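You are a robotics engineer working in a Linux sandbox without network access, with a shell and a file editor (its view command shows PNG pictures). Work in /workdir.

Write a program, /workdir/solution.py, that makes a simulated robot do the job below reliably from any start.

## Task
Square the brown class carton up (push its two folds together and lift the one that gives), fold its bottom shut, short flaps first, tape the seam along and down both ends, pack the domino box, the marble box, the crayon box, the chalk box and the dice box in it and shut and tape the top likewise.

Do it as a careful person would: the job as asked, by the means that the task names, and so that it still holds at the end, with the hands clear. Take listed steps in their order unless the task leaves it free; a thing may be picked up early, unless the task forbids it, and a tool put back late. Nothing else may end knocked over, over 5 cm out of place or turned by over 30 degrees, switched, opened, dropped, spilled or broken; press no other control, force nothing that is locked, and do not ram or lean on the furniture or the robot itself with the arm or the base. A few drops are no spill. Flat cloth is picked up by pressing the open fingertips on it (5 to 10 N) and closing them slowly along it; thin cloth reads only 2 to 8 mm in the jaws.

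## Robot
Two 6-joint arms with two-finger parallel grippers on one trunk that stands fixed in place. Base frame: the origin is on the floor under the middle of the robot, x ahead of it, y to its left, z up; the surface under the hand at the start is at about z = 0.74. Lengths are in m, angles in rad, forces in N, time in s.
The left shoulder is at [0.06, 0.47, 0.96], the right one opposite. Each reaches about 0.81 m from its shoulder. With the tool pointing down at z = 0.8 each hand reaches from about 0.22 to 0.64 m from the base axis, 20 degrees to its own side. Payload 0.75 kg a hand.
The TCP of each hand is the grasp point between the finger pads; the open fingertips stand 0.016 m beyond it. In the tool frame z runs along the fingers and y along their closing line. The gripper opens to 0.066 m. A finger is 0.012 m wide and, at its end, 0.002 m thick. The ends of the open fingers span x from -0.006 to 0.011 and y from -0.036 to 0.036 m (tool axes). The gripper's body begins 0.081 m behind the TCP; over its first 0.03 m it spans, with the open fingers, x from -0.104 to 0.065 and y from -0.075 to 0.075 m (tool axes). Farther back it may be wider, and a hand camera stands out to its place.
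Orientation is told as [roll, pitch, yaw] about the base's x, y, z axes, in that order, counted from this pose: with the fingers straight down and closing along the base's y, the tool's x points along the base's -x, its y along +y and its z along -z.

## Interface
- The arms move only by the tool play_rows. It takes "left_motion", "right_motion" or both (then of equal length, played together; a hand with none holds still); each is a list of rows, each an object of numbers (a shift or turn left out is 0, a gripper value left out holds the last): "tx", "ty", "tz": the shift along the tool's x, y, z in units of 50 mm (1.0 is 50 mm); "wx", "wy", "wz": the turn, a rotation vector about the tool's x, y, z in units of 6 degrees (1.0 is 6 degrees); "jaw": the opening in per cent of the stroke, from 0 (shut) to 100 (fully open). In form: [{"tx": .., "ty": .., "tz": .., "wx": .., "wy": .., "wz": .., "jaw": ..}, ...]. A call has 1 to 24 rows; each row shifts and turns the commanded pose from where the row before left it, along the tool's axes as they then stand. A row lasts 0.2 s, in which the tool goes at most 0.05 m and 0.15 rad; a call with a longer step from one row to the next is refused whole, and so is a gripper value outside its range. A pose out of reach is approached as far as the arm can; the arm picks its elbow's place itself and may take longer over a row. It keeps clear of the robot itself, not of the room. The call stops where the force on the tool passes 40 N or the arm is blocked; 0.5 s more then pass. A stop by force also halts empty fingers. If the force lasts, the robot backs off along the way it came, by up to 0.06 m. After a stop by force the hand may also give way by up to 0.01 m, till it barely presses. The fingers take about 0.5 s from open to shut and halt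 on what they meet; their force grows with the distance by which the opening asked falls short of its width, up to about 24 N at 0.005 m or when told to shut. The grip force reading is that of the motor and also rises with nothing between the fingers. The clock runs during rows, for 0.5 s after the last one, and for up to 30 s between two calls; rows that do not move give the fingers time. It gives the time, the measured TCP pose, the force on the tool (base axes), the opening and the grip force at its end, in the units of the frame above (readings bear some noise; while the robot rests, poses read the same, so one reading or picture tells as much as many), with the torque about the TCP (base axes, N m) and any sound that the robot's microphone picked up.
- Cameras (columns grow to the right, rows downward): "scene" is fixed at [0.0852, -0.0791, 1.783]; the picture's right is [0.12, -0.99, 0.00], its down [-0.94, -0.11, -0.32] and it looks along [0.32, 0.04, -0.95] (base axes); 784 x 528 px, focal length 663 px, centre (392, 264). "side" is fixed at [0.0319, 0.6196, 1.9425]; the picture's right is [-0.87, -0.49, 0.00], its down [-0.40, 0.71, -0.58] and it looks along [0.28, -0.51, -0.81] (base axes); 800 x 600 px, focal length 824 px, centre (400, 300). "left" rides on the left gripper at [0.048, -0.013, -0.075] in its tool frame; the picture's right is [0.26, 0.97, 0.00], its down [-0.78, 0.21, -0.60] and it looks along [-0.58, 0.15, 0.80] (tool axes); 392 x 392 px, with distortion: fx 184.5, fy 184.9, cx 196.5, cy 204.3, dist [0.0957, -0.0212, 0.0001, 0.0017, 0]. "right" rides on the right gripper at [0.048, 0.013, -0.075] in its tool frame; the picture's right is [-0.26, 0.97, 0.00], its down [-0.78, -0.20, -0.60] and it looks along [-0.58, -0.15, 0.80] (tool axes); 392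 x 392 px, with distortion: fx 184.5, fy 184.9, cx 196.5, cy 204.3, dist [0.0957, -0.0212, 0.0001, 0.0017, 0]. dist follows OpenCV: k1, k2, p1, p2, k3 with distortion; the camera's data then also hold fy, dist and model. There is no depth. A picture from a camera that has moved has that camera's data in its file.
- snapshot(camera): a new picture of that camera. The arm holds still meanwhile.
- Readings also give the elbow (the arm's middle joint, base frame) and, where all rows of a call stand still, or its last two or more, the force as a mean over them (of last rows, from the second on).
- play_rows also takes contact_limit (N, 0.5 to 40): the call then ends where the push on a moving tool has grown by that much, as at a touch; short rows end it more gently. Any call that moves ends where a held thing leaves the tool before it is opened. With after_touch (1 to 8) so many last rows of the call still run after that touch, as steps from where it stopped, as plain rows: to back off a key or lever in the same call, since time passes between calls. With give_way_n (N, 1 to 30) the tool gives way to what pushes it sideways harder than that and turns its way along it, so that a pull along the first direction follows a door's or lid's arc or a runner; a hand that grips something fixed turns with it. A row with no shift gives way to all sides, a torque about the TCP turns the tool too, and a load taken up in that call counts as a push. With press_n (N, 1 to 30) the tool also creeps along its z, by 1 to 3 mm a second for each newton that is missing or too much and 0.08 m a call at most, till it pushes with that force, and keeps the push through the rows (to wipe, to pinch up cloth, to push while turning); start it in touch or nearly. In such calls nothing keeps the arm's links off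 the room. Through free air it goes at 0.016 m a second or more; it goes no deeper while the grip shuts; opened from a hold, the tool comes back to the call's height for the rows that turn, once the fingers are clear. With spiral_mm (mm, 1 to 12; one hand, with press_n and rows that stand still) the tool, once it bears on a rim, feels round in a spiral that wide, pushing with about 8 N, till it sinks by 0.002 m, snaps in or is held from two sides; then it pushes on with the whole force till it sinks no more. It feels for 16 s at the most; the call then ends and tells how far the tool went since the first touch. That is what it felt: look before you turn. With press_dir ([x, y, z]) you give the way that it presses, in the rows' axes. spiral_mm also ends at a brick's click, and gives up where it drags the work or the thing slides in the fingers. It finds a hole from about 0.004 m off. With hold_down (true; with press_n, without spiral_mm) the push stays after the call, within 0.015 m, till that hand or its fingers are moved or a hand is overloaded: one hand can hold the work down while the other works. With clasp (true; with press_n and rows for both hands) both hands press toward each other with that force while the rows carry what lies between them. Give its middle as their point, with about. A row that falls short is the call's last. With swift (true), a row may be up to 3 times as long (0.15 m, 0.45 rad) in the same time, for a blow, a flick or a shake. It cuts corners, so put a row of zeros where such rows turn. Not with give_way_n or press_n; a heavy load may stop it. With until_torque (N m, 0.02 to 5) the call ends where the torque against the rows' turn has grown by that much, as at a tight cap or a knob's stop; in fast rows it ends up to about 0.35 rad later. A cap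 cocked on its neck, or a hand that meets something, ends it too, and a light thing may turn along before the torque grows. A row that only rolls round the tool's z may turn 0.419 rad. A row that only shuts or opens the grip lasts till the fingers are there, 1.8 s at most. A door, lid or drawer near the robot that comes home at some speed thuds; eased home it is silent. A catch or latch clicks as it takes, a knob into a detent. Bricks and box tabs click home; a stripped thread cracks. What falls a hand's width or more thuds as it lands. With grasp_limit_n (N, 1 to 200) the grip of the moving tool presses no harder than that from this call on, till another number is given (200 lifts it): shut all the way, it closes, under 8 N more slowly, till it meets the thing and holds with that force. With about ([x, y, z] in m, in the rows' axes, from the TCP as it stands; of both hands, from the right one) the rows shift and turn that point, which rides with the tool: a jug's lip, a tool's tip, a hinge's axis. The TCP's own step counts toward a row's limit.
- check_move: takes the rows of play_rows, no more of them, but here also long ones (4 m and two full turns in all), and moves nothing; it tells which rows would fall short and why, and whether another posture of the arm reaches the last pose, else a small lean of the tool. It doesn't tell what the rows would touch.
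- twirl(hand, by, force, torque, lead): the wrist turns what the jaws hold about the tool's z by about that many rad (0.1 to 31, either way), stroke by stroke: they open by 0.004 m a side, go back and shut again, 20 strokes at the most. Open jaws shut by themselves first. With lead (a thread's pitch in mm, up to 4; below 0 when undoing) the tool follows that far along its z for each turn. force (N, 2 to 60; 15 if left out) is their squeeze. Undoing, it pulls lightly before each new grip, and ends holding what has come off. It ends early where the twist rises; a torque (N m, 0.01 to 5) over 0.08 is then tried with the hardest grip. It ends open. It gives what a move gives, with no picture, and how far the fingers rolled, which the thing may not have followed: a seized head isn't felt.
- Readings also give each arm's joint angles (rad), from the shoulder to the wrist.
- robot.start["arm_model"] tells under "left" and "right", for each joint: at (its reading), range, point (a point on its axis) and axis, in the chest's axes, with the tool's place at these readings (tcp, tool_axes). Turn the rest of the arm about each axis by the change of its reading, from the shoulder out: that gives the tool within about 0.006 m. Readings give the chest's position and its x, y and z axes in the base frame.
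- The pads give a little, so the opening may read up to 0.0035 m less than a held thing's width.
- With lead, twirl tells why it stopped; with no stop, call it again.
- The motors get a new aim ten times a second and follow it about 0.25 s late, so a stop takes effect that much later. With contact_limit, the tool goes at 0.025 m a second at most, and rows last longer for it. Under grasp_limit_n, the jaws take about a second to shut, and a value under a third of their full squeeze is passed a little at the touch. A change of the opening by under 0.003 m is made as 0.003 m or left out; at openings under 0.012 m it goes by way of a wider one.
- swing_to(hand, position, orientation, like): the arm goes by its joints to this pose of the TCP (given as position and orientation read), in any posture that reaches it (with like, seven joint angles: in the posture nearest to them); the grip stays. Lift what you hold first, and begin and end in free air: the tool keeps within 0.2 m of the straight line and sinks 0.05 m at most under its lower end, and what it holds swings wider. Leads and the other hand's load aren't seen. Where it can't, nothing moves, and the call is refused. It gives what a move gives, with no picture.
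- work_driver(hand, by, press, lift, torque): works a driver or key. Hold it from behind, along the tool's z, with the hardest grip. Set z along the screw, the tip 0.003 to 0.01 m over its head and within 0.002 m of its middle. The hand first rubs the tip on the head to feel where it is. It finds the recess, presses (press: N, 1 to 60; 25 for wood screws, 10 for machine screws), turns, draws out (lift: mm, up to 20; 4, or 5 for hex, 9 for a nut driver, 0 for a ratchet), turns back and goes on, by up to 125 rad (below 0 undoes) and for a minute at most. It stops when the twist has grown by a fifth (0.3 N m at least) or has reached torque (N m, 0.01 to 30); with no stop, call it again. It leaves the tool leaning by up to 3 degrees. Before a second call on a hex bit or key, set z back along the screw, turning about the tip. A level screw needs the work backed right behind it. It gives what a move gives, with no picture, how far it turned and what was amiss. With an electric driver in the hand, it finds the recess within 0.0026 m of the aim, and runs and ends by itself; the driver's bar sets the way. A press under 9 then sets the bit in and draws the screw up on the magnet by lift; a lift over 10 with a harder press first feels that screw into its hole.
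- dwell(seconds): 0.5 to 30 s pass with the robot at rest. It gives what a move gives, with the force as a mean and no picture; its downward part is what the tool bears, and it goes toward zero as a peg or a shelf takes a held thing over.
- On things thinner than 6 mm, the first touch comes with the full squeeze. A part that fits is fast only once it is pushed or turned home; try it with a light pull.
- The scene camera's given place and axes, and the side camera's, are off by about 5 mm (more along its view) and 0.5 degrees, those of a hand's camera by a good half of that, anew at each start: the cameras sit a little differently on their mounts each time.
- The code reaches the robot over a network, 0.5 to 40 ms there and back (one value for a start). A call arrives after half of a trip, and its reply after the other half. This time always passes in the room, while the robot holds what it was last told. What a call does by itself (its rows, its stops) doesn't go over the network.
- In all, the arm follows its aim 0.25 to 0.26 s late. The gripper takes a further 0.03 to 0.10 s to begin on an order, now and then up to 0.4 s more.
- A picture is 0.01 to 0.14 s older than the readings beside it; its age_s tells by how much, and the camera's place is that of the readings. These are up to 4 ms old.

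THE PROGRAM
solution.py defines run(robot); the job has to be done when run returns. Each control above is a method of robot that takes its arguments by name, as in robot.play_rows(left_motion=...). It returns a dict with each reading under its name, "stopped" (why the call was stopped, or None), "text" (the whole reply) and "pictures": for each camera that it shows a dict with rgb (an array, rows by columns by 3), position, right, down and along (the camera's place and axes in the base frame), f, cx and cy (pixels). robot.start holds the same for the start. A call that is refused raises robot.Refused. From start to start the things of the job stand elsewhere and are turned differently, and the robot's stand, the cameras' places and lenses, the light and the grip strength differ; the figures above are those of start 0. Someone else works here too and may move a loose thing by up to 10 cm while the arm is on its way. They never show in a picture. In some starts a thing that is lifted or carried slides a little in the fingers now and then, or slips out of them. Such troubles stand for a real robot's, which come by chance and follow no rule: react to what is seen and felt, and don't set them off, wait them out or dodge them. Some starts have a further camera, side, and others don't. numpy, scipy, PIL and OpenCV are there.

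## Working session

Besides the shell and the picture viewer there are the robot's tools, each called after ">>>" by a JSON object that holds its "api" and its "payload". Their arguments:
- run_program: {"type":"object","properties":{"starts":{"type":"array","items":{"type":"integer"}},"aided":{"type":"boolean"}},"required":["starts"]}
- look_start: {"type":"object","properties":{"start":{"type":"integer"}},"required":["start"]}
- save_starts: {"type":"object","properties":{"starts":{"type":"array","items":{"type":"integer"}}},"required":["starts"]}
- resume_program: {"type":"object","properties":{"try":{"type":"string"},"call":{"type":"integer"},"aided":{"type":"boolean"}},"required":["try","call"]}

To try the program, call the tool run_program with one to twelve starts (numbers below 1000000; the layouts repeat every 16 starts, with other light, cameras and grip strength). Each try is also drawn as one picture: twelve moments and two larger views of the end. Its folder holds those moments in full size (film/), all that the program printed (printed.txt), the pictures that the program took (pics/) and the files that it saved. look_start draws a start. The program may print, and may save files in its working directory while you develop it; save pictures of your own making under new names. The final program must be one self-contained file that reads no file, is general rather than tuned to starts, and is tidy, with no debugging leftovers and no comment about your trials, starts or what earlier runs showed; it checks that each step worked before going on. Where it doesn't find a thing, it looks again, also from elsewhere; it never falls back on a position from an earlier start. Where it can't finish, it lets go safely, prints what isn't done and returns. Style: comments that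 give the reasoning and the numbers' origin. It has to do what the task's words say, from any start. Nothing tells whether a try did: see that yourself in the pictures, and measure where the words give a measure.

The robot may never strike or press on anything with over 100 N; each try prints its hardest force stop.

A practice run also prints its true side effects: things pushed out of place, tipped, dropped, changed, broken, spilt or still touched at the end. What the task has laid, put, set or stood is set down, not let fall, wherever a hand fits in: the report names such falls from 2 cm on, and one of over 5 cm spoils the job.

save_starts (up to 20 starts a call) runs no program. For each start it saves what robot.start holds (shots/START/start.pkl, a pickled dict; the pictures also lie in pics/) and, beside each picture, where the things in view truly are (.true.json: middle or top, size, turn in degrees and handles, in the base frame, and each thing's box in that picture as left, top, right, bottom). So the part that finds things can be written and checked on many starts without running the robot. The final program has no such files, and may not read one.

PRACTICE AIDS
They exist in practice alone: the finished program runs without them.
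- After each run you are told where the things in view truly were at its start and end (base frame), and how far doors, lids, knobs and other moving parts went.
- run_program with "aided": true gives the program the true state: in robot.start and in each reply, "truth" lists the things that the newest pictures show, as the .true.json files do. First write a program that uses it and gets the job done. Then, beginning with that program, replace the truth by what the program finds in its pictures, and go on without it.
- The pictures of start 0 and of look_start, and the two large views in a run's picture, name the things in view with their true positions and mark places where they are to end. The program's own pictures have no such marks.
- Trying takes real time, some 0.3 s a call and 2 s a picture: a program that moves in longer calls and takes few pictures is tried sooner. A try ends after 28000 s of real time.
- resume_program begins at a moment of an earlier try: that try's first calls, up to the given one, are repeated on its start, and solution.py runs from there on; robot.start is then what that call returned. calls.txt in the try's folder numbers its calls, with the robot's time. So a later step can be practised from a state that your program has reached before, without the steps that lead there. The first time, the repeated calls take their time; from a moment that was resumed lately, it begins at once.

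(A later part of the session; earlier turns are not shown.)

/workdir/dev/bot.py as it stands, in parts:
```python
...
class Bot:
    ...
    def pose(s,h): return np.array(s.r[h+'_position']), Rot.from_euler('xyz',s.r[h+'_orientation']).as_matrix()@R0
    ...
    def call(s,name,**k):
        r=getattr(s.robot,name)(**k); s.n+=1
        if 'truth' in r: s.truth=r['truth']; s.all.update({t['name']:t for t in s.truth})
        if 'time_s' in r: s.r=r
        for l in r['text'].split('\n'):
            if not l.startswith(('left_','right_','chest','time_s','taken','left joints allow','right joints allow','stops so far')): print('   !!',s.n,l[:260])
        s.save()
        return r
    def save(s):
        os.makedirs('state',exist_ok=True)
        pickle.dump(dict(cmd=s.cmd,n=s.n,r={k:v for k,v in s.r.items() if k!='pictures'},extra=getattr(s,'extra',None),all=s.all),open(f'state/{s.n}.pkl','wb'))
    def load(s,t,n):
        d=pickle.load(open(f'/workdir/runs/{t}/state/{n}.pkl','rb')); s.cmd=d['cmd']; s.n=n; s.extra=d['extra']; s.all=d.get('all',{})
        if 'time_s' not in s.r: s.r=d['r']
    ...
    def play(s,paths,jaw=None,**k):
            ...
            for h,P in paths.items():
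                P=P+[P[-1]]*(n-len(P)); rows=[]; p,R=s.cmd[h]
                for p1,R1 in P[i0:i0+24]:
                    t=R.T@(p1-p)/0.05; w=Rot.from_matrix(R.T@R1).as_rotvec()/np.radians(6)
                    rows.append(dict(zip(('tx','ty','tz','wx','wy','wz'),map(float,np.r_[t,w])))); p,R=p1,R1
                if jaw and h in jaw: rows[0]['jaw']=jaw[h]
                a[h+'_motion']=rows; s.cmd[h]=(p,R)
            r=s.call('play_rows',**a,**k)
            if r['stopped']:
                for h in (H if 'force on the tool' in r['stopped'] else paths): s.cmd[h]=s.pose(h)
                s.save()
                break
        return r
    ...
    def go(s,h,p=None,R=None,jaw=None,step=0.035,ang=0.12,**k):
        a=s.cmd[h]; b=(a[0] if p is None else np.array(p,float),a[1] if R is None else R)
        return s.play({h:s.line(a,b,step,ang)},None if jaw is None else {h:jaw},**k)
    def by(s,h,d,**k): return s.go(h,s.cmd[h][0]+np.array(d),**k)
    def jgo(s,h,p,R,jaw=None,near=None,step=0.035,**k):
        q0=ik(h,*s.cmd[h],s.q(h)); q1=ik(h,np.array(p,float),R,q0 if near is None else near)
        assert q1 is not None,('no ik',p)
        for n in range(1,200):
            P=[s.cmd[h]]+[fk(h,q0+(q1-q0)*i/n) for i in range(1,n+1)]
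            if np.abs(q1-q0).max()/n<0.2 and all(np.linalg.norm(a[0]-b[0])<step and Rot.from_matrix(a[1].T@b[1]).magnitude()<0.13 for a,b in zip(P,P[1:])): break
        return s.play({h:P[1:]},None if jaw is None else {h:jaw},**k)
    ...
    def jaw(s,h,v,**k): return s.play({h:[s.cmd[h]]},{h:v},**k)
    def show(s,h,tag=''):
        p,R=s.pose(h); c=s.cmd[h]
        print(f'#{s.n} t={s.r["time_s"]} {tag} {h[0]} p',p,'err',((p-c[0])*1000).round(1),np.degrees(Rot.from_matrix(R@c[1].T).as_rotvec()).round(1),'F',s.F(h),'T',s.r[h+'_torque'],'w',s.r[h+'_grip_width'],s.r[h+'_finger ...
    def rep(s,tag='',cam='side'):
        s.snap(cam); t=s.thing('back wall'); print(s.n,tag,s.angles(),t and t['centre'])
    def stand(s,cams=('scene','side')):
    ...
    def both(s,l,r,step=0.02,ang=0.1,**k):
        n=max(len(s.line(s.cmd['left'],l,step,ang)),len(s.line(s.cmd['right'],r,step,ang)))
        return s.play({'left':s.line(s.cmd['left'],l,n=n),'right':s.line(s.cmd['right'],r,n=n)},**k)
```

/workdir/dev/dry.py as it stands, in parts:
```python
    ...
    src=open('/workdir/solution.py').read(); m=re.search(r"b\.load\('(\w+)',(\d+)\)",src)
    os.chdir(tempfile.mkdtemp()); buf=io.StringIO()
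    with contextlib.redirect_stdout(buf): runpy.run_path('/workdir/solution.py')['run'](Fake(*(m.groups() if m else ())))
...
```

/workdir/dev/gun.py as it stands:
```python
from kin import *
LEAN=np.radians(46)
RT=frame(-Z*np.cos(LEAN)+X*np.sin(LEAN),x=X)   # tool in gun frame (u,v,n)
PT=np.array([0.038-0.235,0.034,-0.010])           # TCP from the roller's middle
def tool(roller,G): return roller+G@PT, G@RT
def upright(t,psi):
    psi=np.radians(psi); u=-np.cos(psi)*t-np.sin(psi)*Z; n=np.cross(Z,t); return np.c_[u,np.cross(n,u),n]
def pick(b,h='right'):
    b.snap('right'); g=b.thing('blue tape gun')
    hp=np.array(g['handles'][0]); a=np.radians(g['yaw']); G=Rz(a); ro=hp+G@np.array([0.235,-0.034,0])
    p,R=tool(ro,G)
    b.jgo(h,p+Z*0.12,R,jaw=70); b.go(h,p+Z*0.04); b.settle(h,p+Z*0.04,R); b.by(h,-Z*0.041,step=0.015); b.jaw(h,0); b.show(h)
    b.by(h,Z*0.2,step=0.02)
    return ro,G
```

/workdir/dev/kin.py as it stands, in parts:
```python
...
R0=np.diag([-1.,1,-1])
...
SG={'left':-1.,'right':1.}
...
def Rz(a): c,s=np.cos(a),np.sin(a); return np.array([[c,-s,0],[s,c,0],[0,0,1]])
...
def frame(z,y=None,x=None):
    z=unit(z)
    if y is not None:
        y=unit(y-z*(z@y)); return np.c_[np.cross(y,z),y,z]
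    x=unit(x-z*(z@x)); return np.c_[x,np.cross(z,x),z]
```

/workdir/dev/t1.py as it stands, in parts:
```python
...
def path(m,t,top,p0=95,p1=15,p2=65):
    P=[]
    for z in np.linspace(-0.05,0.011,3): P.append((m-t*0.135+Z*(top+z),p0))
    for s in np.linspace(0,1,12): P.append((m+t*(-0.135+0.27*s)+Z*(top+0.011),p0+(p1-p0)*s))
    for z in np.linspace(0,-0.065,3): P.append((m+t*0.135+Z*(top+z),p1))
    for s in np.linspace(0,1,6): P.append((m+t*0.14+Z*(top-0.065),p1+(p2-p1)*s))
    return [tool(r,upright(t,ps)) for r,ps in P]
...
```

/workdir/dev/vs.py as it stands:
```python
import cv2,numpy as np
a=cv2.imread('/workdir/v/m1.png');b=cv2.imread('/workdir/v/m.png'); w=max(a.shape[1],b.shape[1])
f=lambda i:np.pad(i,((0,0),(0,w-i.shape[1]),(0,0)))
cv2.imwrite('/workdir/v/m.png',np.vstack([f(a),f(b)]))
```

>>> {"api": "resume_program", "payload": {"try": "024_start0", "call": 9, "aided": true}}

```text
start 0: the program ran to its end; ended at 79 s after 51 calls; force stops 0; side effects: class carton left is still touched; class gun is still touched; picture: runs/028_start0/film.png
truly, at the start (base frame, m): brown class carton middle [0.387, -0.092, 0.742], turned -76.0 degrees; domino box middle [0.543, 0.148, 0.767], turned 0.0 degrees; brown class carton inside top [0.344, -0.103, 0.828], turned -76.0 degrees; marble box middle [0.41, 0.13, 0.768], turned -7.0 degrees; crayon box middle [0.422, 0.299, 0.763], turned -5.0 degrees; chalk box middle [0.549, 0.248, 0.762], turned 2.0 degrees; dice box middle [0.419, 0.213, 0.765], turned -1.0 degrees; brown class carton left bottom flap middle [0.292, -0.079, 0.749], turned to 0.0 degrees (shut 90.0, open 0.0); brown class carton front bottom flap middle [0.296, -0.114, 0.742], turned to 0.0 degrees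 (shut 90.0, open 0.0); brown class carton left wall middle [0.379, -0.058, 0.749], turned to 2.0 degrees (shut 90.0, open 0.0); goods board middle [0.485, 0.211, 0.744], turned -93.0 degrees; brown class carton back bottom flap middle [0.337, -0.279, 0.752], turned to 0.0 degrees (shut 90.0, open 0.0); brown class carton back wall middle [0.428, -0.257, 0.752], turned to 178.0 degrees (shut 90.0, open 0.0); brown class carton left top flap middle [0.466, -0.036, 0.749], turned to 0.0 degrees (shut 90.0, open 0.0); brown class carton front top flap middle [0.479, -0.07, 0.742], turned to 0.0 degrees (shut 90.0, open 0.0); brown class carton back top flap middle [0.519, -0.234, 0.752], turned to 0.0 degrees (shut 90.0, open 0.0)
truly, at the end (base frame, m): brown class carton middle [0.391, -0.097, 0.742], turned -76.0 degrees; domino box middle [0.543, 0.148, 0.767], turned 0.0 degrees; brown class carton inside top [0.347, -0.107, 0.828], turned -76.0 degrees; marble box middle [0.41, 0.13, 0.768], turned -7.0 degrees; crayon box middle [0.422, 0.299, 0.763], turned -5.0 degrees; chalk box middle [0.549, 0.248, 0.762], turned 2.0 degrees; dice box middle [0.419, 0.213, 0.765], turned -1.0 degrees; brown class carton left wall middle [0.383, -0.063, 0.749], turned to 2.0 degrees (shut 90.0, open 0.0); brown class carton left top flap middle [0.47, -0.042, 0.749], turned to 0.0 degrees (shut 90.0, open 0.0); brown class carton front top flap middle [0.482, -0.075, 0.742], turned to 0.1 degrees (shut 90.0, open 0.0); blue tape gun middle [0.45, -0.312, 0.87], turned 129.0 degrees; brown class carton left bottom flap middle [0.295, -0.084, 0.749], turned to 0.0 degrees (shut 90.0, open 0.0); brown class carton front bottom flap middle [0.299, -0.119, 0.742], turned to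 0.1 degrees (shut 90.0, open 0.0); brown class carton back wall middle [0.43, -0.262, 0.752], turned to 178.0 degrees (shut 90.0, open 0.0); brown class carton back top flap middle [0.522, -0.24, 0.752], turned to 0.0 degrees (shut 90.0, open 0.0); brown class carton back bottom flap middle [0.339, -0.284, 0.751], turned to 0.3 degrees (shut 90.0, open 0.0)
truly, parts that move: brown class carton left bottom flap turns from 90 (shut) to 0 (open) degrees: 0 at the start, 0 to 0 on the way, 0 at the end; brown class carton front bottom flap turns from 90 (shut) to 0 (open) degrees: 0 at the start, 0 to 0.1 on the way, 0.1 at the end; brown class carton left wall turns from 90 (shut) to 0 (open) degrees: 2 at the start, 2 to 2 on the way, 2 at the end; brown class carton back bottom flap turns from 90 (shut) to 0 (open) degrees: 0 at the start, 0 to 0.4 on the way, 0.3 at the end; brown class carton back wall turns from 90 (shut) to 0 (open) degrees: 178 at the start, 178 to 178 on the way, 178 at the end; brown class carton left top flap turns from 90 (shut) to 0 (open) degrees: 0 at the start, 0 to 0 on the way, 0 at the end; brown class carton front top flap turns from 90 (shut) to 0 (open) degrees: 0 at the start, 0 to 0.1 on the way, 0.1 at the end; brown class carton back top flap turns from 90 (shut) to 0 (open) degrees: 0 at the start, 0 to 0 on the way, 0 at the end
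#13 t=27.5  l p [ 0.402 -0.032  0.766] err [ 2.  -1.7  8.6] [-0.4 -0.1  0.1] F [-1.6  1.8  6.1] T [0.09, 0.22, -0.08] w 0.0659 0.0
#20 t=34.9 25 r p [ 0.304 -0.106  0.87 ] err [-0.5 -0.4  4.1] [-2.6 -0.7  1.1] F [-0.48 -1.91  1.89] T [-0.4, -0.35, -0.02] w 0.0219 23.8
     ([0.331, -0.173, 0.859], -52.0, 87)
   !! 21 right hand out of reach, approached as far as the arm can: row 6 (row 6: the arm would meet the robot's body; short by 0.004 m and 0.0 rad)
#24 t=39.4 up r p [ 0.291 -0.093  0.903] err [ 12.5 -18.  -12. ] [ 0.3  0.2 -0.4] F [-0.4  1.3 -7. ] T [0.32, 0.17, 0.1] w 0.0217 24.2
     ([0.317, -0.16, 0.884], -52.0, 89)
#32 t=47.9 85 r p [ 0.424 -0.243  0.97 ] err [ 17.5 -13.3  14.7] [ 2.1 -1.5 -0.8] F [ 1.38 -0.11 10.94] T [0.1, 0.25, 0.08] w 0.0217 24.0
     ([0.424, -0.272, 0.909], -52.0, 90)
#36 t=53.0 up r p [ 0.39  -0.217  0.989] err [  9.  -17.3 -16.2] [-0.8  2.  -0.6] F [ 0.   0.2 -6. ] T [0.13, -0.04, 0.08] w 0.0217 23.7
     ([0.387, -0.243, 0.928], -79.0, 89)
#44 t=60.9 110 r p [ 0.471 -0.308  0.94 ] err [ 12.3 -14.4   3.3] [ 1.5  0.8 -1. ] F [ 0.61 -0.35  1.46] T [0.28, 0.26, 0.06] w 0.0217 24.7
     ([0.456, -0.315, 0.875], 123.0, 91)
#48 t=66.2 up r p [ 0.441 -0.279  0.969] err [  7.4 -16.  -17.2] [-0.4  1.7  0.6] F [ 0.9  0.1 -6. ] T [-0.01, -0.15, -0.05] w 0.0219 23.4
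     ([0.423, -0.284, 0.906], 128.0, 90)
#56 t=73.7 130 r p [ 0.511 -0.35   0.899] err [ 13.3 -13.5   4.7] [ 0.9 -0.2 -0.1] F [ 1.29 -0.46  3.1 ] T [-0.05, 0.1, 0.08] w 0.0217 23.6
     ([0.485, -0.341, 0.841], 126.0, 91)
#60 t=79.0 up r p [ 0.479 -0.32   0.928] err [  6.6 -14.1 -17. ] [0.1 1.5 0.6] F [ 0.  -0.6 -5.7] T [-0.12, -0.2, -0.08] w 0.0217 23.6
     ([0.45, -0.312, 0.87], 129.0, 89)
```

```bash
cd /workdir; python dev/mont.py 028 4 1.0 left; cp v/m.png v/m1.png; SL=1::2 CROP=320,80,620,360 python dev/mont.py 028 4 1.3 side; python dev/vs.py
```

```text
/workdir/runs/028_start0 8 (784, 1568, 3)
/workdir/runs/028_start0 4 (364, 1560, 3)
```

View /workdir/v/m.png

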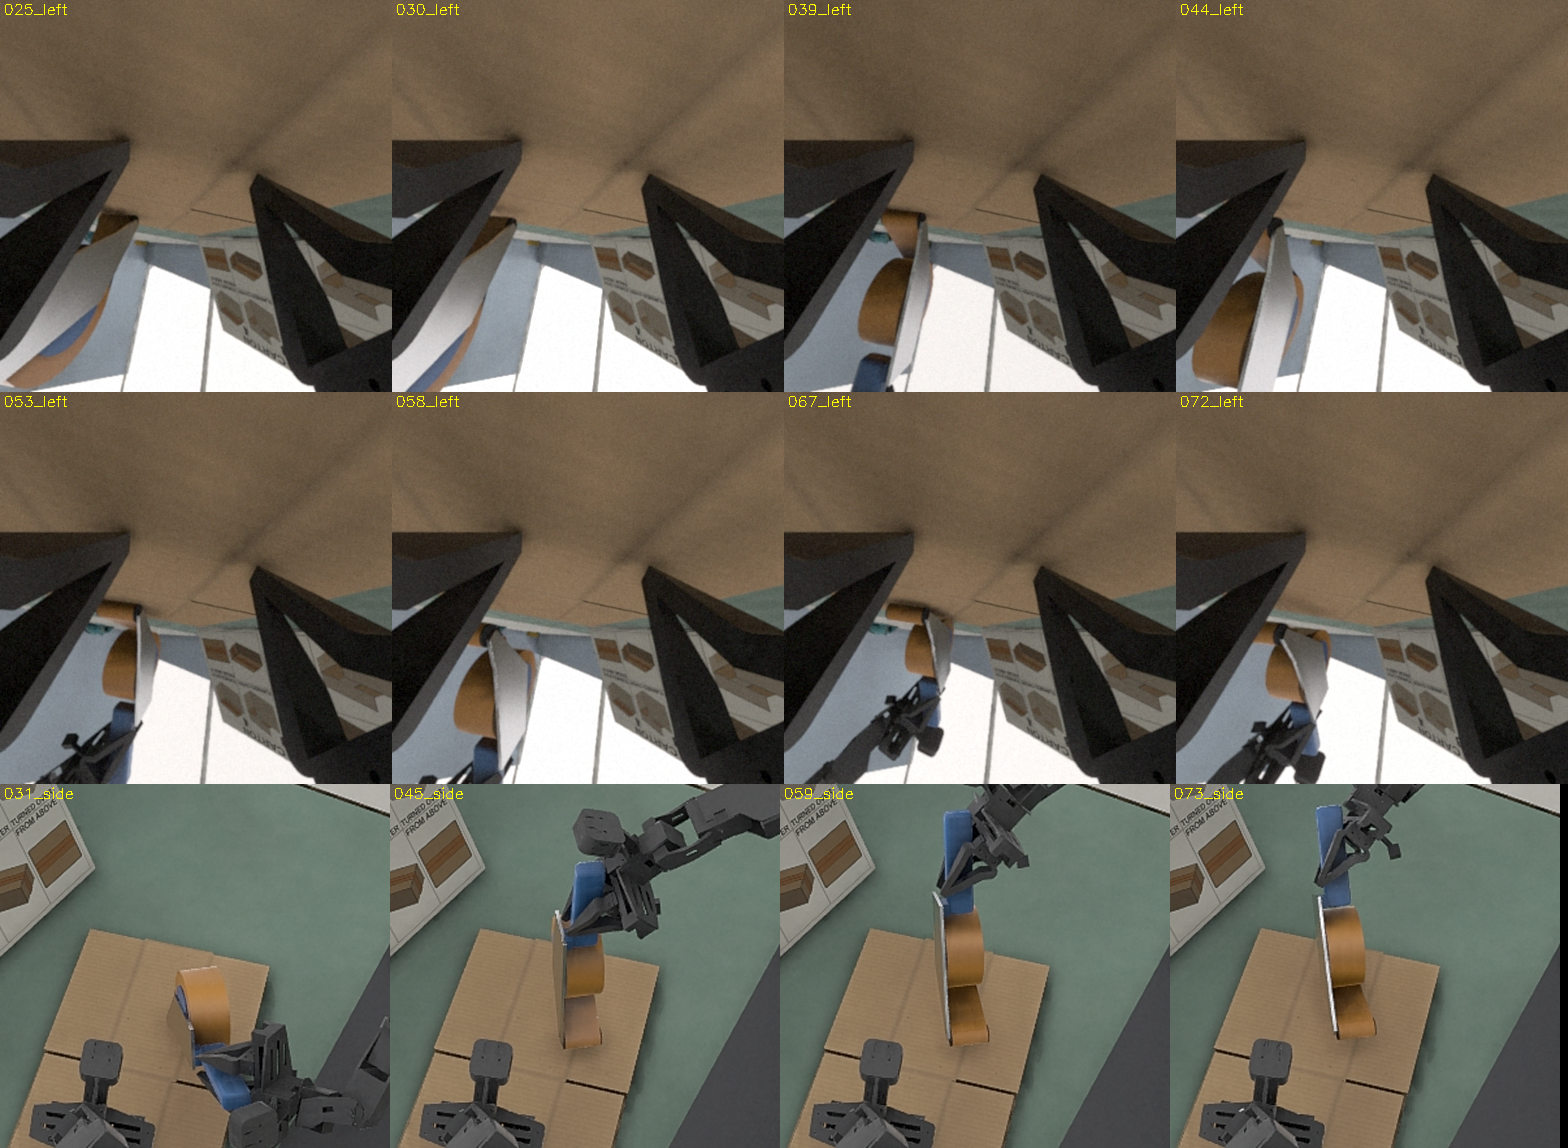

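```bash
cd /workdir; python - <<'E'
s=open('dev/bot.py').read()
s=s.replace("""            if r['stopped']:""","""            for h in paths:
                if h+' hand out of reach' in r['text']: s.cmd[h]=s.pose(h); s.save()
            if r['stopped']:""")
open('dev/bot.py','w').write(s)
E
cat > dev/st.py <<'E'
from bot import *
from gun import *
D=np.radians
def az(a): return np.array([np.cos(D(a)),np.sin(D(a)),0])
def park(b,h): b.jgo(h,[0.25,-SG[h]*0.5,1.1],R0)
def arc(b,fs,a0,a1,d=6,**k): return b.play({h:[f(a) for a in np.linspace(a0,a1,int(abs(a1-a0)/d)+2)] for h,f in fs.items()},**k)
def prefold(b,hg,out,side,a1=52,h='right'):
    def fp(a,r=0.066):
        e=Z*np.cos(D(a))-out*np.sin(D(a)); return hg+side*0.018+e*r,frame(-e,x=side)
    b.jgo(h,*fp(0,0.13),jaw=100); b.go(h,*fp(0)); b.jaw(h,0); arc(b,{h:fp},0,a1); b.rep('held'); b.show(h)
    b.jaw(h,70); b.go(h,*fp(a1-18,0.12)); b.rep('free')
def pusher(hg,out,lean,flip=1,r=0.058,tilt=0):
    z=-Z*np.cos(D(lean))-out*np.sin(D(lean)); R=frame(z,x=out*flip)
    def f(a):
        e=Z*np.cos(D(a))-out*np.sin(D(a)); nn=out*np.cos(D(a))+Z*np.sin(D(a))
        return hg+e*r+nn*0.007-z*0.016,R
    return f
E
cat > solution.py <<'E'
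import sys; sys.path.insert(0,'/workdir/dev')
from st import *
def run(robot):
    b=Bot(robot); b.load('014_start0',135); h='right'
    b.jaw('left',100); b.by('left',-b.cmd['left'][1][:,2]*0.09); park(b,'left')
    u=az(-88.1); m=np.array([0.378,-0.153,0]); n=np.cross(u,Z); p=m+n*0.087+Z*0.99; R=frame(-Z,x=u)
    b.jgo(h,p+Z*0.08,R); b.go(h,p); b.jaw(h,0); b.by(h,Z*0.015)
    u=az(-35); m=np.array([0.39,-0.15,0]); n=np.cross(u,Z); p=m+n*0.087+Z*0.99; R=frame(-Z,x=u)
    b.go(h,p+Z*0.015,R,step=0.01,ang=0.06); b.go(h,p-Z*0.003); b.jaw(h,100); b.by(h,Z*0.08); park(b,h)
    m,u,d,th=b.stand(); print([(t['name'][19:],t['pivot'][2]) for t in b.truth if 'pivot' in t])
    prefold(b,m-0.1215*u+Z*0.924,np.cross(Z,d),-d)
    b.by(h,Z*0.05); park(b,h); m,u,d,th=b.stand()
    prefold(b,m+0.1215*u+Z*0.924,np.cross(d,Z),-d)
    b.by(h,Z*0.05); park(b,h); m,u,d,th=b.stand()
E
python dev/dry.py 2>&1 | tail -3
```

```text
    assert q1 is not None,('no ik',p)
           ^^^^^^^^^^^^^^
AssertionError: ('no ik', array([ 0.419, -0.028,  1.054]))
```

```bash
cd /workdir; python - <<'E'
s=open('dev/bot.py').read()
s=s.replace("""        T={}
""","""        T={}
        if os.environ.get('DRY'):
            u=Rz(np.radians(-35))@X; return np.array([0.39,-0.15,0]),u,np.cross(Z,u),np.pi/2
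""")
open('dev/bot.py','w').write(s)
s=open('dev/dry.py').read()
s=s.replace("    os.chdir(","    os.environ['DRY']='1'; os.chdir(")
open('dev/dry.py','w').write(s)
E
python dev/dry.py 2>&1 | tail -5
```

```text
[] dry ok
```

>>> {"api": "resume_program", "payload": {"try": "014_start0", "call": 135, "aided": true}}

```text
start 0: the program ran to its end; ended at 223 s after 38 calls; force stops 0; side effects: none; picture: runs/029_start0/film.png
truly, at the start (base frame, m): brown class carton middle [0.387, -0.092, 0.742], turned -76.0 degrees; domino box middle [0.543, 0.148, 0.767], turned 0.0 degrees; brown class carton inside top [0.344, -0.103, 0.828], turned -76.0 degrees; marble box middle [0.41, 0.13, 0.768], turned -7.0 degrees; crayon box middle [0.422, 0.299, 0.763], turned -5.0 degrees; chalk box middle [0.549, 0.248, 0.762], turned 2.0 degrees; dice box middle [0.419, 0.213, 0.765], turned -1.0 degrees; brown class carton left bottom flap middle [0.292, -0.079, 0.749], turned to 0.0 degrees (shut 90.0, open 0.0); brown class carton front bottom flap middle [0.296, -0.114, 0.742], turned to 0.0 degrees (shut 90.0, open 0.0); brown class carton left wall middle [0.379, -0.058, 0.749], turned to 2.0 degrees (shut 90.0, open 0.0); goods board middle [0.485, 0.211, 0.744], turned -93.0 degrees; brown class carton back bottom flap middle [0.337, -0.279, 0.752], turned to 0.0 degrees (shut 90.0, open 0.0); brown class carton back wall middle [0.428, -0.257, 0.752], turned to 178.0 degrees (shut 90.0, open 0.0); brown class carton left top flap middle [0.466, -0.036, 0.749], turned to 0.0 degrees (shut 90.0, open 0.0); brown class carton front top flap middle [0.479, -0.07, 0.742], turned to 0.0 degrees (shut 90.0, open 0.0); brown class carton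 back top flap middle [0.519, -0.234, 0.752], turned to 0.0 degrees (shut 90.0, open 0.0)
truly, at the end (base frame, m): brown class carton middle [0.33, -0.203, 0.876], turned -36.0 degrees; domino box middle [0.543, 0.148, 0.767], turned 0.0 degrees; brown class carton inside top [0.381, -0.134, 0.921], turned -36.0 degrees; marble box middle [0.4, 0.163, 0.768], turned -19.0 degrees; crayon box middle [0.422, 0.299, 0.763], turned -5.0 degrees; chalk box middle [0.549, 0.248, 0.762], turned 2.0 degrees; dice box middle [0.42, 0.216, 0.765], turned -5.0 degrees; brown class carton front bottom flap middle [0.329, -0.204, 0.97], turned to -1.0 degrees (shut 90.0, open 0.0); brown class carton right bottom flap middle [0.477, -0.203, 0.964], turned to 19.3 degrees (shut 90.0, open 0.0); blue tape gun middle [0.452, -0.559, 0.769], turned 10.0 degrees; brown class carton right wall middle [0.487, -0.213, 0.876], turned to 82.8 degrees (shut 90.0, open 0.0); brown class carton front top flap middle [0.33, -0.203, 0.783], turned to 0.2 degrees (shut 90.0, open 0.0); brown class carton left bottom flap middle [0.302, -0.079, 0.963], turned to 21.2 degrees (shut 90.0, open 0.0)
truly, parts that move: brown class carton left bottom flap turns from 90 (shut) to 0 (open) degrees: 0 at the start, 0 to 48.5 on the way, 21.2 at the end; brown class carton front bottom flap turns from 90 (shut) to 0 (open) degrees: 0 at the start, -2.3 to 1 on the way, -1 at the end; brown class carton left wall turns from 90 (shut) to 0 (open) degrees: 2 at the start, 2 to 135 on the way, 82.8 at the end; brown class carton back bottom flap turns from 90 (shut) to 0 (open) degrees: 0 at the start, -1.2 to 2.2 on the way, -1 at the end; brown class carton back wall turns from 90 (shut) to 0 (open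) degrees: 178 at the start, 45 to 178 on the way, 97.2 at the end; brown class carton left top flap turns from 90 (shut) to 0 (open) degrees: 0 at the start, 0 to 0 on the way, 0 at the end; brown class carton front top flap turns from 90 (shut) to 0 (open) degrees: 0 at the start, -0.7 to 2.9 on the way, 0.2 at the end; brown class carton back top flap turns from 90 (shut) to 0 (open) degrees: 0 at the start, 0 to 1.5 on the way, 0.5 at the end
149 m [ 0.395 -0.147] L,W 0.2437 0.1749 yaw -35.6 fbf=-0.8 ftf=0.1 lbf=0 rbf=0.1 rw=86.3
[('front bottom flap', 0.927), ('right bottom flap', 0.923), ('right wall', 0.876), ('front top flap', 0.826), ('left bottom flap', 0.923)]
154 held bbf=0.1 bw=93.8 fbf=-1 ftf=-0.4 lbf=48.5 ltf=0 lw=86.2 rbf=0.1 rw=86.2 [0.455, -0.081, 0.877]
#154 t=202.5  r p [ 0.328 -0.121  0.963] err [ 2.3  1.8 -1.4] [-0.7 -0.2 -0.3] F [-1.6 -0.3  1.9] T [-0.23, -0.16, -0.02] w 0.0029 23.9
157 free bbf=0.1 bw=93.6 fbf=-1 ftf=-0.4 lbf=21.3 ltf=0 lw=86.4 rbf=0.1 rw=86.4 [0.467, -0.09, 0.876]
161 m [ 0.412 -0.157] L,W 0.2432 0.1734 yaw -36.3 fbf=-1 ftf=-0.4 lbf=21.3 rbf=0.1 rw=86.4
166 held bbf=-0.6 btf=0.8 bw=93.9 fbf=-1 ftf=0.2 lbf=21.3 rbf=43.9 rtf=-0 rw=86.1 [0.455, -0.083, 0.877]
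#166 t=216.7  r p [ 0.462 -0.209  0.967] err [3.7 1.2 2.2] [ 2.2 -0.5 -1.5] F [ 0.7 -0.8  5.2] T [0.89, 0.53, -0.02] w 0.0032 24.0
169 free bbf=-1 bw=97.2 fbf=-1 ftf=0.2 lbf=21.2 lw=82.8 rbf=19.3 rtf=-0 rw=82.8 [0.449, -0.077, 0.876]
173 m [ 0.389 -0.141] L,W 0.2438 0.1719 yaw -36.5 fbf=-1 ftf=0.2 lbf=21.2 rbf=19.3 rw=82.8
```

```bash
cd /workdir; cat > solution.py <<'E'
import sys; sys.path.insert(0,'/workdir/dev')
from st import *
def run(robot):
    b=Bot(robot); b.load('029_start0',173)
    m,u,d,th=b.stand()
    f={'left':pusher(m-0.1215*u+Z*0.923,np.cross(Z,d),40),'right':pusher(m+0.1215*u+Z*0.923,np.cross(d,Z),20,-1)}
    for h in H: p,R=f[h](-10); b.jgo(h,p+Z*0.06,R,jaw=50)
    b.both(f['left'](-10),f['right'](-10))
    def sh(t): b.rep(t); b.show('left'); b.show('right')
    arc(b,f,-10,30); sh(30); arc(b,f,30,60); sh(60); arc(b,f,60,90); sh(90); arc(b,f,90,125); sh(125)
    arc(b,f,125,50); b.rep('back'); b.call('dwell',seconds=20); b.rep()
E
python dev/dry.py 2>&1 | tail -5
```

```text
                               ~~~~~^^^^^^^^^^^^^^^^^^^^^
  File "/workdir/dev/bot.py", line 78, in jgo
    assert q1 is not None,('no ik',p)
           ^^^^^^^^^^^^^^
AssertionError: ('no ik', array([ 0.508, -0.233,  1.054]))
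```

```bash
cd /workdir; sed -i 's/np.cross(d,Z),20,-1/np.cross(d,Z),5,-1/; s/f\[h\](-10); b.jgo(h,p+Z\*0.06/f[h](0); b.jgo(h,p+Z*0.05/; s/(-10)/(0)/g; s/f,-10,30/f,0,30/' solution.py; python dev/dry.py 2>&1 | tail -5
```

```text
[] dry ok
```

>>> {"api": "resume_program", "payload": {"try": "029_start0", "call": 173, "aided": true}}

```text
start 0: the program ran to its end; ended at 266 s after 18 calls; force stops 0; side effects: none; picture: runs/030_start0/film.png
truly, at the start (base frame, m): brown class carton middle [0.387, -0.092, 0.742], turned -76.0 degrees; domino box middle [0.543, 0.148, 0.767], turned 0.0 degrees; brown class carton inside top [0.344, -0.103, 0.828], turned -76.0 degrees; marble box middle [0.41, 0.13, 0.768], turned -7.0 degrees; crayon box middle [0.422, 0.299, 0.763], turned -5.0 degrees; chalk box middle [0.549, 0.248, 0.762], turned 2.0 degrees; dice box middle [0.419, 0.213, 0.765], turned -1.0 degrees; brown class carton left bottom flap middle [0.292, -0.079, 0.749], turned to 0.0 degrees (shut 90.0, open 0.0); brown class carton front bottom flap middle [0.296, -0.114, 0.742], turned to 0.0 degrees (shut 90.0, open 0.0); brown class carton left wall middle [0.379, -0.058, 0.749], turned to 2.0 degrees (shut 90.0, open 0.0); goods board middle [0.485, 0.211, 0.744], turned -93.0 degrees; brown class carton back bottom flap middle [0.337, -0.279, 0.752], turned to 0.0 degrees (shut 90.0, open 0.0); brown class carton back wall middle [0.428, -0.257, 0.752], turned to 178.0 degrees (shut 90.0, open 0.0); brown class carton left top flap middle [0.466, -0.036, 0.749], turned to 0.0 degrees (shut 90.0, open 0.0); brown class carton front top flap middle [0.479, -0.07, 0.742], turned to 0.0 degrees (shut 90.0, open 0.0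); brown class carton back top flap middle [0.519, -0.234, 0.752], turned to 0.0 degrees (shut 90.0, open 0.0)
truly, at the end (base frame, m): brown class carton middle [0.328, -0.199, 0.876], turned -36.0 degrees; domino box middle [0.543, 0.148, 0.767], turned 0.0 degrees; brown class carton inside top [0.378, -0.128, 0.921], turned -36.0 degrees; marble box middle [0.4, 0.163, 0.768], turned -19.0 degrees; crayon box middle [0.422, 0.299, 0.763], turned -5.0 degrees; chalk box middle [0.549, 0.248, 0.762], turned 2.0 degrees; dice box middle [0.42, 0.216, 0.765], turned -5.0 degrees; brown class carton right bottom flap middle [0.449, -0.177, 0.942], turned to 64.7 degrees (shut 90.0, open 0.0); brown class carton left bottom flap middle [0.309, -0.08, 0.949], turned to 52.6 degrees (shut 90.0, open 0.0); brown class carton right wall middle [0.48, -0.201, 0.876], turned to 87.7 degrees (shut 90.0, open 0.0); brown class carton front bottom flap middle [0.327, -0.199, 0.97], turned to -1.1 degrees (shut 90.0, open 0.0); brown class carton left wall middle [0.282, -0.059, 0.876], turned to 87.7 degrees (shut 90.0, open 0.0); brown class carton back bottom flap middle [0.435, -0.061, 0.97], turned to -1.2 degrees (shut 90.0, open 0.0); brown class carton back wall middle [0.434, -0.061, 0.876], turned to 92.3 degrees (shut 90.0, open 0.0); brown class carton right top flap middle [0.48, -0.201, 0.787], turned to -0.0 degrees (shut 90.0, open 0.0); brown class carton left top flap middle [0.282, -0.059, 0.787], turned to 0.0 degrees (shut 90.0, open 0.0)
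truly, parts that move: brown class carton left bottom flap turns from 90 (shut) to 0 (open) degrees: 0 at the start, 0 to 102.5 on the way, 52.6 at the end; brown class carton front bottom flap turns from 90 (shut) to 0 (open) degrees: 0 at the start, -9 to 0 on the way, -1.1 at the end; brown class carton left wall turns from 90 (shut) to 0 (open) degrees: 2 at the start, 2 to 88.6 on the way, 87.7 at the end; brown class carton back bottom flap turns from 90 (shut) to 0 (open) degrees: 0 at the start, -7.2 to 0.1 on the way, -1.2 at the end; brown class carton back wall turns from 90 (shut) to 0 (open) degrees: 178 at the start, 91.4 to 178 on the way, 92.3 at the end; brown class carton left top flap turns from 90 (shut) to 0 (open) degrees: 0 at the start, 0 to 0 on the way, 0 at the end; brown class carton front top flap turns from 90 (shut) to 0 (open) degrees: 0 at the start, -0.4 to 0.8 on the way, 0.2 at the end; brown class carton back top flap turns from 90 (shut) to 0 (open) degrees: 0 at the start, 0 to 1.4 on the way, 0.4 at the end
175 m [ 0.389 -0.141] L,W 0.2438 0.1719 yaw -36.5 fbf=-1 ftf=0.2 lbf=21.2 rbf=19.3 rw=82.8
181 30 bbf=-1 bw=97.3 fbf=-1.1 lbf=26.2 ltf=0 lw=82.7 rbf=23.5 rtf=-0 rw=82.7 [0.44, -0.07, 0.876]
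#181 t=236.1  l p [ 0.296 -0.075  0.996] err [-4.6  1.7  7.3] [-0.4 -0.6 -0. ] F [-2.3  4.9 -0.7] T [-0.02, -0.01, 0.0] w 0.0327 0.1
#181 t=236.1  r p [ 0.478 -0.203  0.98 ] err [  6.7  -4.8 -13.2] [-0.6  1.1 -0.8] F [5.6 1.5 1.4] T [-0.04, 0.05, 0.06] w 0.0329 0.1
183 60 bbf=-3 bw=97.3 fbf=-4.9 lbf=47.2 ltf=0 lw=82.7 rbf=37.8 rtf=-0 rw=82.7 [0.439, -0.069, 0.876]
#183 t=238.0  l p [ 0.31  -0.091  0.981] err [-7.6  2.3 10.2] [-0.3 -0.4 -0. ] F [-4.3  8.   3.2] T [0.15, -0.01, 0.11] w 0.0327 0.4
#183 t=238.0  r p [ 0.472 -0.201  0.968] err [ 18.1 -19.   -6. ] [-0.6 -0.2 -2.1] F [ 7.6 -2.3  5. ] T [-0.05, 0.09, 0.09] w 0.0327 0.0
185 90 bbf=-7.2 bw=95.8 fbf=-9 lbf=66.8 ltf=0 lw=84.2 rbf=62.8 rtf=-0 rw=84.2 [0.439, -0.069, 0.876]
#185 t=240.0  l p [ 0.322 -0.1    0.963] err [-4.1  0.7 20.2] [-0.9 -1.  -0. ] F [-5.3 10.6  9.9] T [0.3, -0.02, 0.24] w 0.0333 1.6
#185 t=240.0  r p [ 0.467 -0.196  0.956] err [ 21.1 -21.6   9.9] [ 0.2 -1.5 -2.5] F [ 4.2 -7.2 16.4] T [-0.26, 0.34, 0.16] w 0.0334 1.6
187 125 bbf=-1.3 bw=92.3 fbf=-1.1 lbf=102.5 ltf=0 lw=87.7 rbf=122.4 rtf=-0 rw=87.7 [0.436, -0.059, 0.876]
#187 t=242.0  l p [ 0.326 -0.096  0.925] err [ 5.   0.2 17.6] [-1.  -1.2  0.3] F [ 0.4 -0.6  3.8] T [0.1, -0.05, 0.05] w 0.0325 0.1
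#187 t=242.0  r p [ 0.455 -0.177  0.918] err [4.3 1.2 6.6] [ 0.6 -0.7 -0.7] F [1.3 0.4 7.1] T [0.03, 0.0, -0.02] w 0.0329 0.1
189 back bbf=-1.3 bw=92.3 fbf=-1.1 lbf=55.1 ltf=0 lw=87.7 rbf=64.7 rtf=-0 rw=87.7 [0.434, -0.061, 0.876]
191  bbf=-1.2 bw=92.3 fbf=-1.1 lbf=52.6 ltf=0 lw=87.7 rbf=64.7 rtf=-0 rw=87.7 [0.434, -0.061, 0.876]
```

```bash
cd /workdir; cat > solution.py <<'E'
import sys; sys.path.insert(0,'/workdir/dev')
from st import *
def run(robot):
    b=Bot(robot); b.load('030_start0',187)
    m=np.array([0.383,-0.131,0]); u=az(-36); d=np.cross(Z,u)
    f={'left':pusher(m-0.1215*u+Z*0.923,np.cross(Z,d),40),'right':pusher(m+0.1215*u+Z*0.923,np.cross(d,Z),5,-1)}
    def sh(t): b.rep(t); b.show('left'); b.show('right')
    for T in (1,2,4):
        b.both(f['left'](135),f['right'](135)); sh('in')
        for i in range(T): b.call('dwell',seconds=30)
        b.rep('held'); arc(b,f,135,55); b.rep('back'); b.call('dwell',seconds=10); b.rep(); arc(b,f,55,135)
E
python dev/dry.py 2>&1 | tail -5
```

```text
[] dry ok
```

>>> {"api": "resume_program", "payload": {"try": "030_start0", "call": 187, "aided": true}}

```text
start 0: the program ran to its end; ended at 511 s after 31 calls; force stops 0; side effects: class carton left bottom is still touched; class carton right bottom is still touched; picture: runs/031_start0/film.png
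truly, at the start (base frame, m): brown class carton middle [0.387, -0.092, 0.742], turned -76.0 degrees; domino box middle [0.543, 0.148, 0.767], turned 0.0 degrees; brown class carton inside top [0.344, -0.103, 0.828], turned -76.0 degrees; marble box middle [0.41, 0.13, 0.768], turned -7.0 degrees; crayon box middle [0.422, 0.299, 0.763], turned -5.0 degrees; chalk box middle [0.549, 0.248, 0.762], turned 2.0 degrees; dice box middle [0.419, 0.213, 0.765], turned -1.0 degrees; brown class carton left bottom flap middle [0.292, -0.079, 0.749], turned to 0.0 degrees (shut 90.0, open 0.0); brown class carton front bottom flap middle [0.296, -0.114, 0.742], turned to 0.0 degrees (shut 90.0, open 0.0); brown class carton left wall middle [0.379, -0.058, 0.749], turned to 2.0 degrees (shut 90.0, open 0.0); goods board middle [0.485, 0.211, 0.744], turned -93.0 degrees; brown class carton back bottom flap middle [0.337, -0.279, 0.752], turned to 0.0 degrees (shut 90.0, open 0.0); brown class carton back wall middle [0.428, -0.257, 0.752], turned to 178.0 degrees (shut 90.0, open 0.0); brown class carton left top flap middle [0.466, -0.036, 0.749], turned to 0.0 degrees (shut 90.0, open 0.0); brown class carton front top flap middle [0.479, -0.07, 0.742], turned to 0.0 degrees (shut 90.0, open 0.0); brown class carton back top flap middle [0.519, -0.234, 0.752], turned to 0.0 degrees (shut 90.0, open 0.0)
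truly, at the end (base frame, m): brown class carton middle [0.329, -0.198, 0.876], turned -36.0 degrees; domino box middle [0.543, 0.148, 0.767], turned 0.0 degrees; brown class carton inside top [0.379, -0.128, 0.921], turned -36.0 degrees; marble box middle [0.4, 0.163, 0.768], turned -19.0 degrees; crayon box middle [0.422, 0.299, 0.763], turned -5.0 degrees; chalk box middle [0.549, 0.248, 0.762], turned 2.0 degrees; dice box middle [0.42, 0.216, 0.765], turned -5.0 degrees; brown class carton right bottom flap middle [0.454, -0.18, 0.897], turned to 128.0 degrees (shut 90.0, open 0.0); brown class carton left bottom flap middle [0.312, -0.081, 0.901], turned to 120.6 degrees (shut 90.0, open 0.0); brown class carton right wall middle [0.481, -0.2, 0.876], turned to 87.7 degrees (shut 90.0, open 0.0); brown class carton left wall middle [0.283, -0.058, 0.876], turned to 87.7 degrees (shut 90.0, open 0.0); brown class carton back wall middle [0.435, -0.061, 0.876], turned to 92.3 degrees (shut 90.0, open 0.0); brown class carton front bottom flap middle [0.328, -0.199, 0.97], turned to -0.9 degrees (shut 90.0, open 0.0); brown class carton back bottom flap middle [0.435, -0.06, 0.97], turned to -1.0 degrees (shut 90.0, open 0.0); brown class carton right top flap middle [0.481, -0.201, 0.787], turned to -0.0 degrees (shut 90.0, open 0.0); brown class carton left top flap middle [0.283, -0.058, 0.787], turned to 0.0 degrees (shut 90.0, open 0.0)
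truly, parts that move: brown class carton left bottom flap turns from 90 (shut) to 0 (open) degrees: 0 at the start, 0 to 126 on the way, 120.6 at the end; brown class carton front bottom flap turns from 90 (shut) to 0 (open) degrees: 0 at the start, -9 to 0 on the way, -0.9 at the end; brown class carton left wall turns from 90 (shut) to 0 (open) degrees: 2 at the start, 2 to 87.8 on the way, 87.7 at the end; brown class carton back bottom flap turns from 90 (shut) to 0 (open) degrees: 0 at the start, -7.2 to 0 on the way, -1 at the end; brown class carton back wall turns from 90 (shut) to 0 (open) degrees: 178 at the start, 92.2 to 178 on the way, 92.3 at the end; brown class carton left top flap turns from 90 (shut) to 0 (open) degrees: 0 at the start, 0 to 0 on the way, 0 at the end; brown class carton front top flap turns from 90 (shut) to 0 (open) degrees: 0 at the start, 0 to 0.2 on the way, 0.2 at the end; brown class carton back top flap turns from 90 (shut) to 0 (open) degrees: 0 at the start, 0 to 0.4 on the way, 0.4 at the end
189 in bbf=-1.3 bw=92.3 fbf=-1.1 lbf=125.2 ltf=0 lw=87.7 rbf=128.6 rtf=-0 rw=87.7 [0.435, -0.06, 0.876]
#189 t=242.9  l p [ 0.321 -0.081  0.908] err [ 7.5 -0.5  9.1] [-0.5 -1.3 -0. ] F [ 2.1 -2.3  1.9] T [-0.02, -0.07, -0.09] w 0.0325 0.2
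#189 t=242.9  r p [ 0.449 -0.174  0.907] err [3.6 2.1 4. ] [ 0.6 -0.2 -0.8] F [ 0.7 -0.1  2.5] T [-0.06, 0.01, -0.01] w 0.0329 0.1
191 held bbf=-1.2 bw=92.3 fbf=-1.1 lbf=126 ltf=0 lw=87.7 rbf=129.3 rtf=-0 rw=87.7 [0.435, -0.06, 0.876]
193 back bbf=-1.2 bw=92.3 fbf=-1.1 lbf=76.2 ltf=0 lw=87.7 rbf=78.3 rtf=-0 rw=87.7 [0.434, -0.062, 0.876]
195  bbf=-1.2 bw=92.3 fbf=-1.1 lbf=76.2 ltf=0 lw=87.7 rbf=78.3 rtf=-0 rw=87.7 [0.434, -0.062, 0.876]
198 in bbf=-1.2 bw=92.3 fbf=-1.1 lbf=120.4 ltf=0 lw=87.7 rbf=128.6 rtf=-0 rw=87.7 [0.434, -0.061, 0.876]
#198 t=292.0  l p [ 0.32  -0.08   0.915] err [ 6.2  1.  15.7] [-0.9 -1.4  0.3] F [ 1.38 -1.64  3.37] T [0.04, 0.0, 0.02] w 0.0325 0.1
#198 t=292.0  r p [ 0.447 -0.173  0.905] err [1.4 3.1 2.2] [ 0.3 -0.2 -0.8] F [-0.14  0.37  4.29] T [-0.09, 0.1, -0.02] w 0.0329 0.0
201 held bbf=-1.1 bw=92.3 fbf=-1 lbf=125.7 ltf=0 lw=87.7 rbf=130.2 rtf=-0 rw=87.7 [0.434, -0.061, 0.876]
203 back bbf=-1.1 bw=92.2 fbf=-1 lbf=76.2 ltf=0 lw=87.8 rbf=78.9 rtf=-0 rw=87.8 [0.434, -0.062, 0.876]
205  bbf=-1.1 bw=92.2 fbf=-1 lbf=76.2 ltf=0 lw=87.8 rbf=78.9 rtf=-0 rw=87.8 [0.434, -0.062, 0.876]
208 in bbf=-1.1 bw=92.3 fbf=-1 lbf=120.2 ltf=0 lw=87.7 rbf=129.2 rtf=-0 rw=87.7 [0.434, -0.061, 0.876]
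#208 t=371.5  l p [ 0.32  -0.08   0.915] err [ 6.6  0.8 15.6] [-0.9 -1.4  0.3] F [ 1.22 -1.46  3.06] T [0.09, -0.03, 0.01] w 0.0325 0.0
#208 t=371.5  r p [ 0.446 -0.171  0.903] err [0.4 5.1 0.2] [ 0.4  0.  -0.6] F [-0.27  1.24  2.87] T [-0.06, 0.09, -0.03] w 0.0329 0.0
213 held bbf=-1 bw=92.3 fbf=-0.9 lbf=125.7 ltf=0 lw=87.7 rbf=131.6 rtf=-0 rw=87.7 [0.434, -0.061, 0.876]
215 back bbf=-1 bw=92.2 fbf=-0.9 lbf=76.2 ltf=0 lw=87.8 rbf=79.8 rtf=-0 rw=87.8 [0.435, -0.062, 0.876]
217  bbf=-1 bw=92.2 fbf=-0.9 lbf=76.2 ltf=0 lw=87.8 rbf=79.8 rtf=-0 rw=87.8 [0.435, -0.062, 0.876]
```

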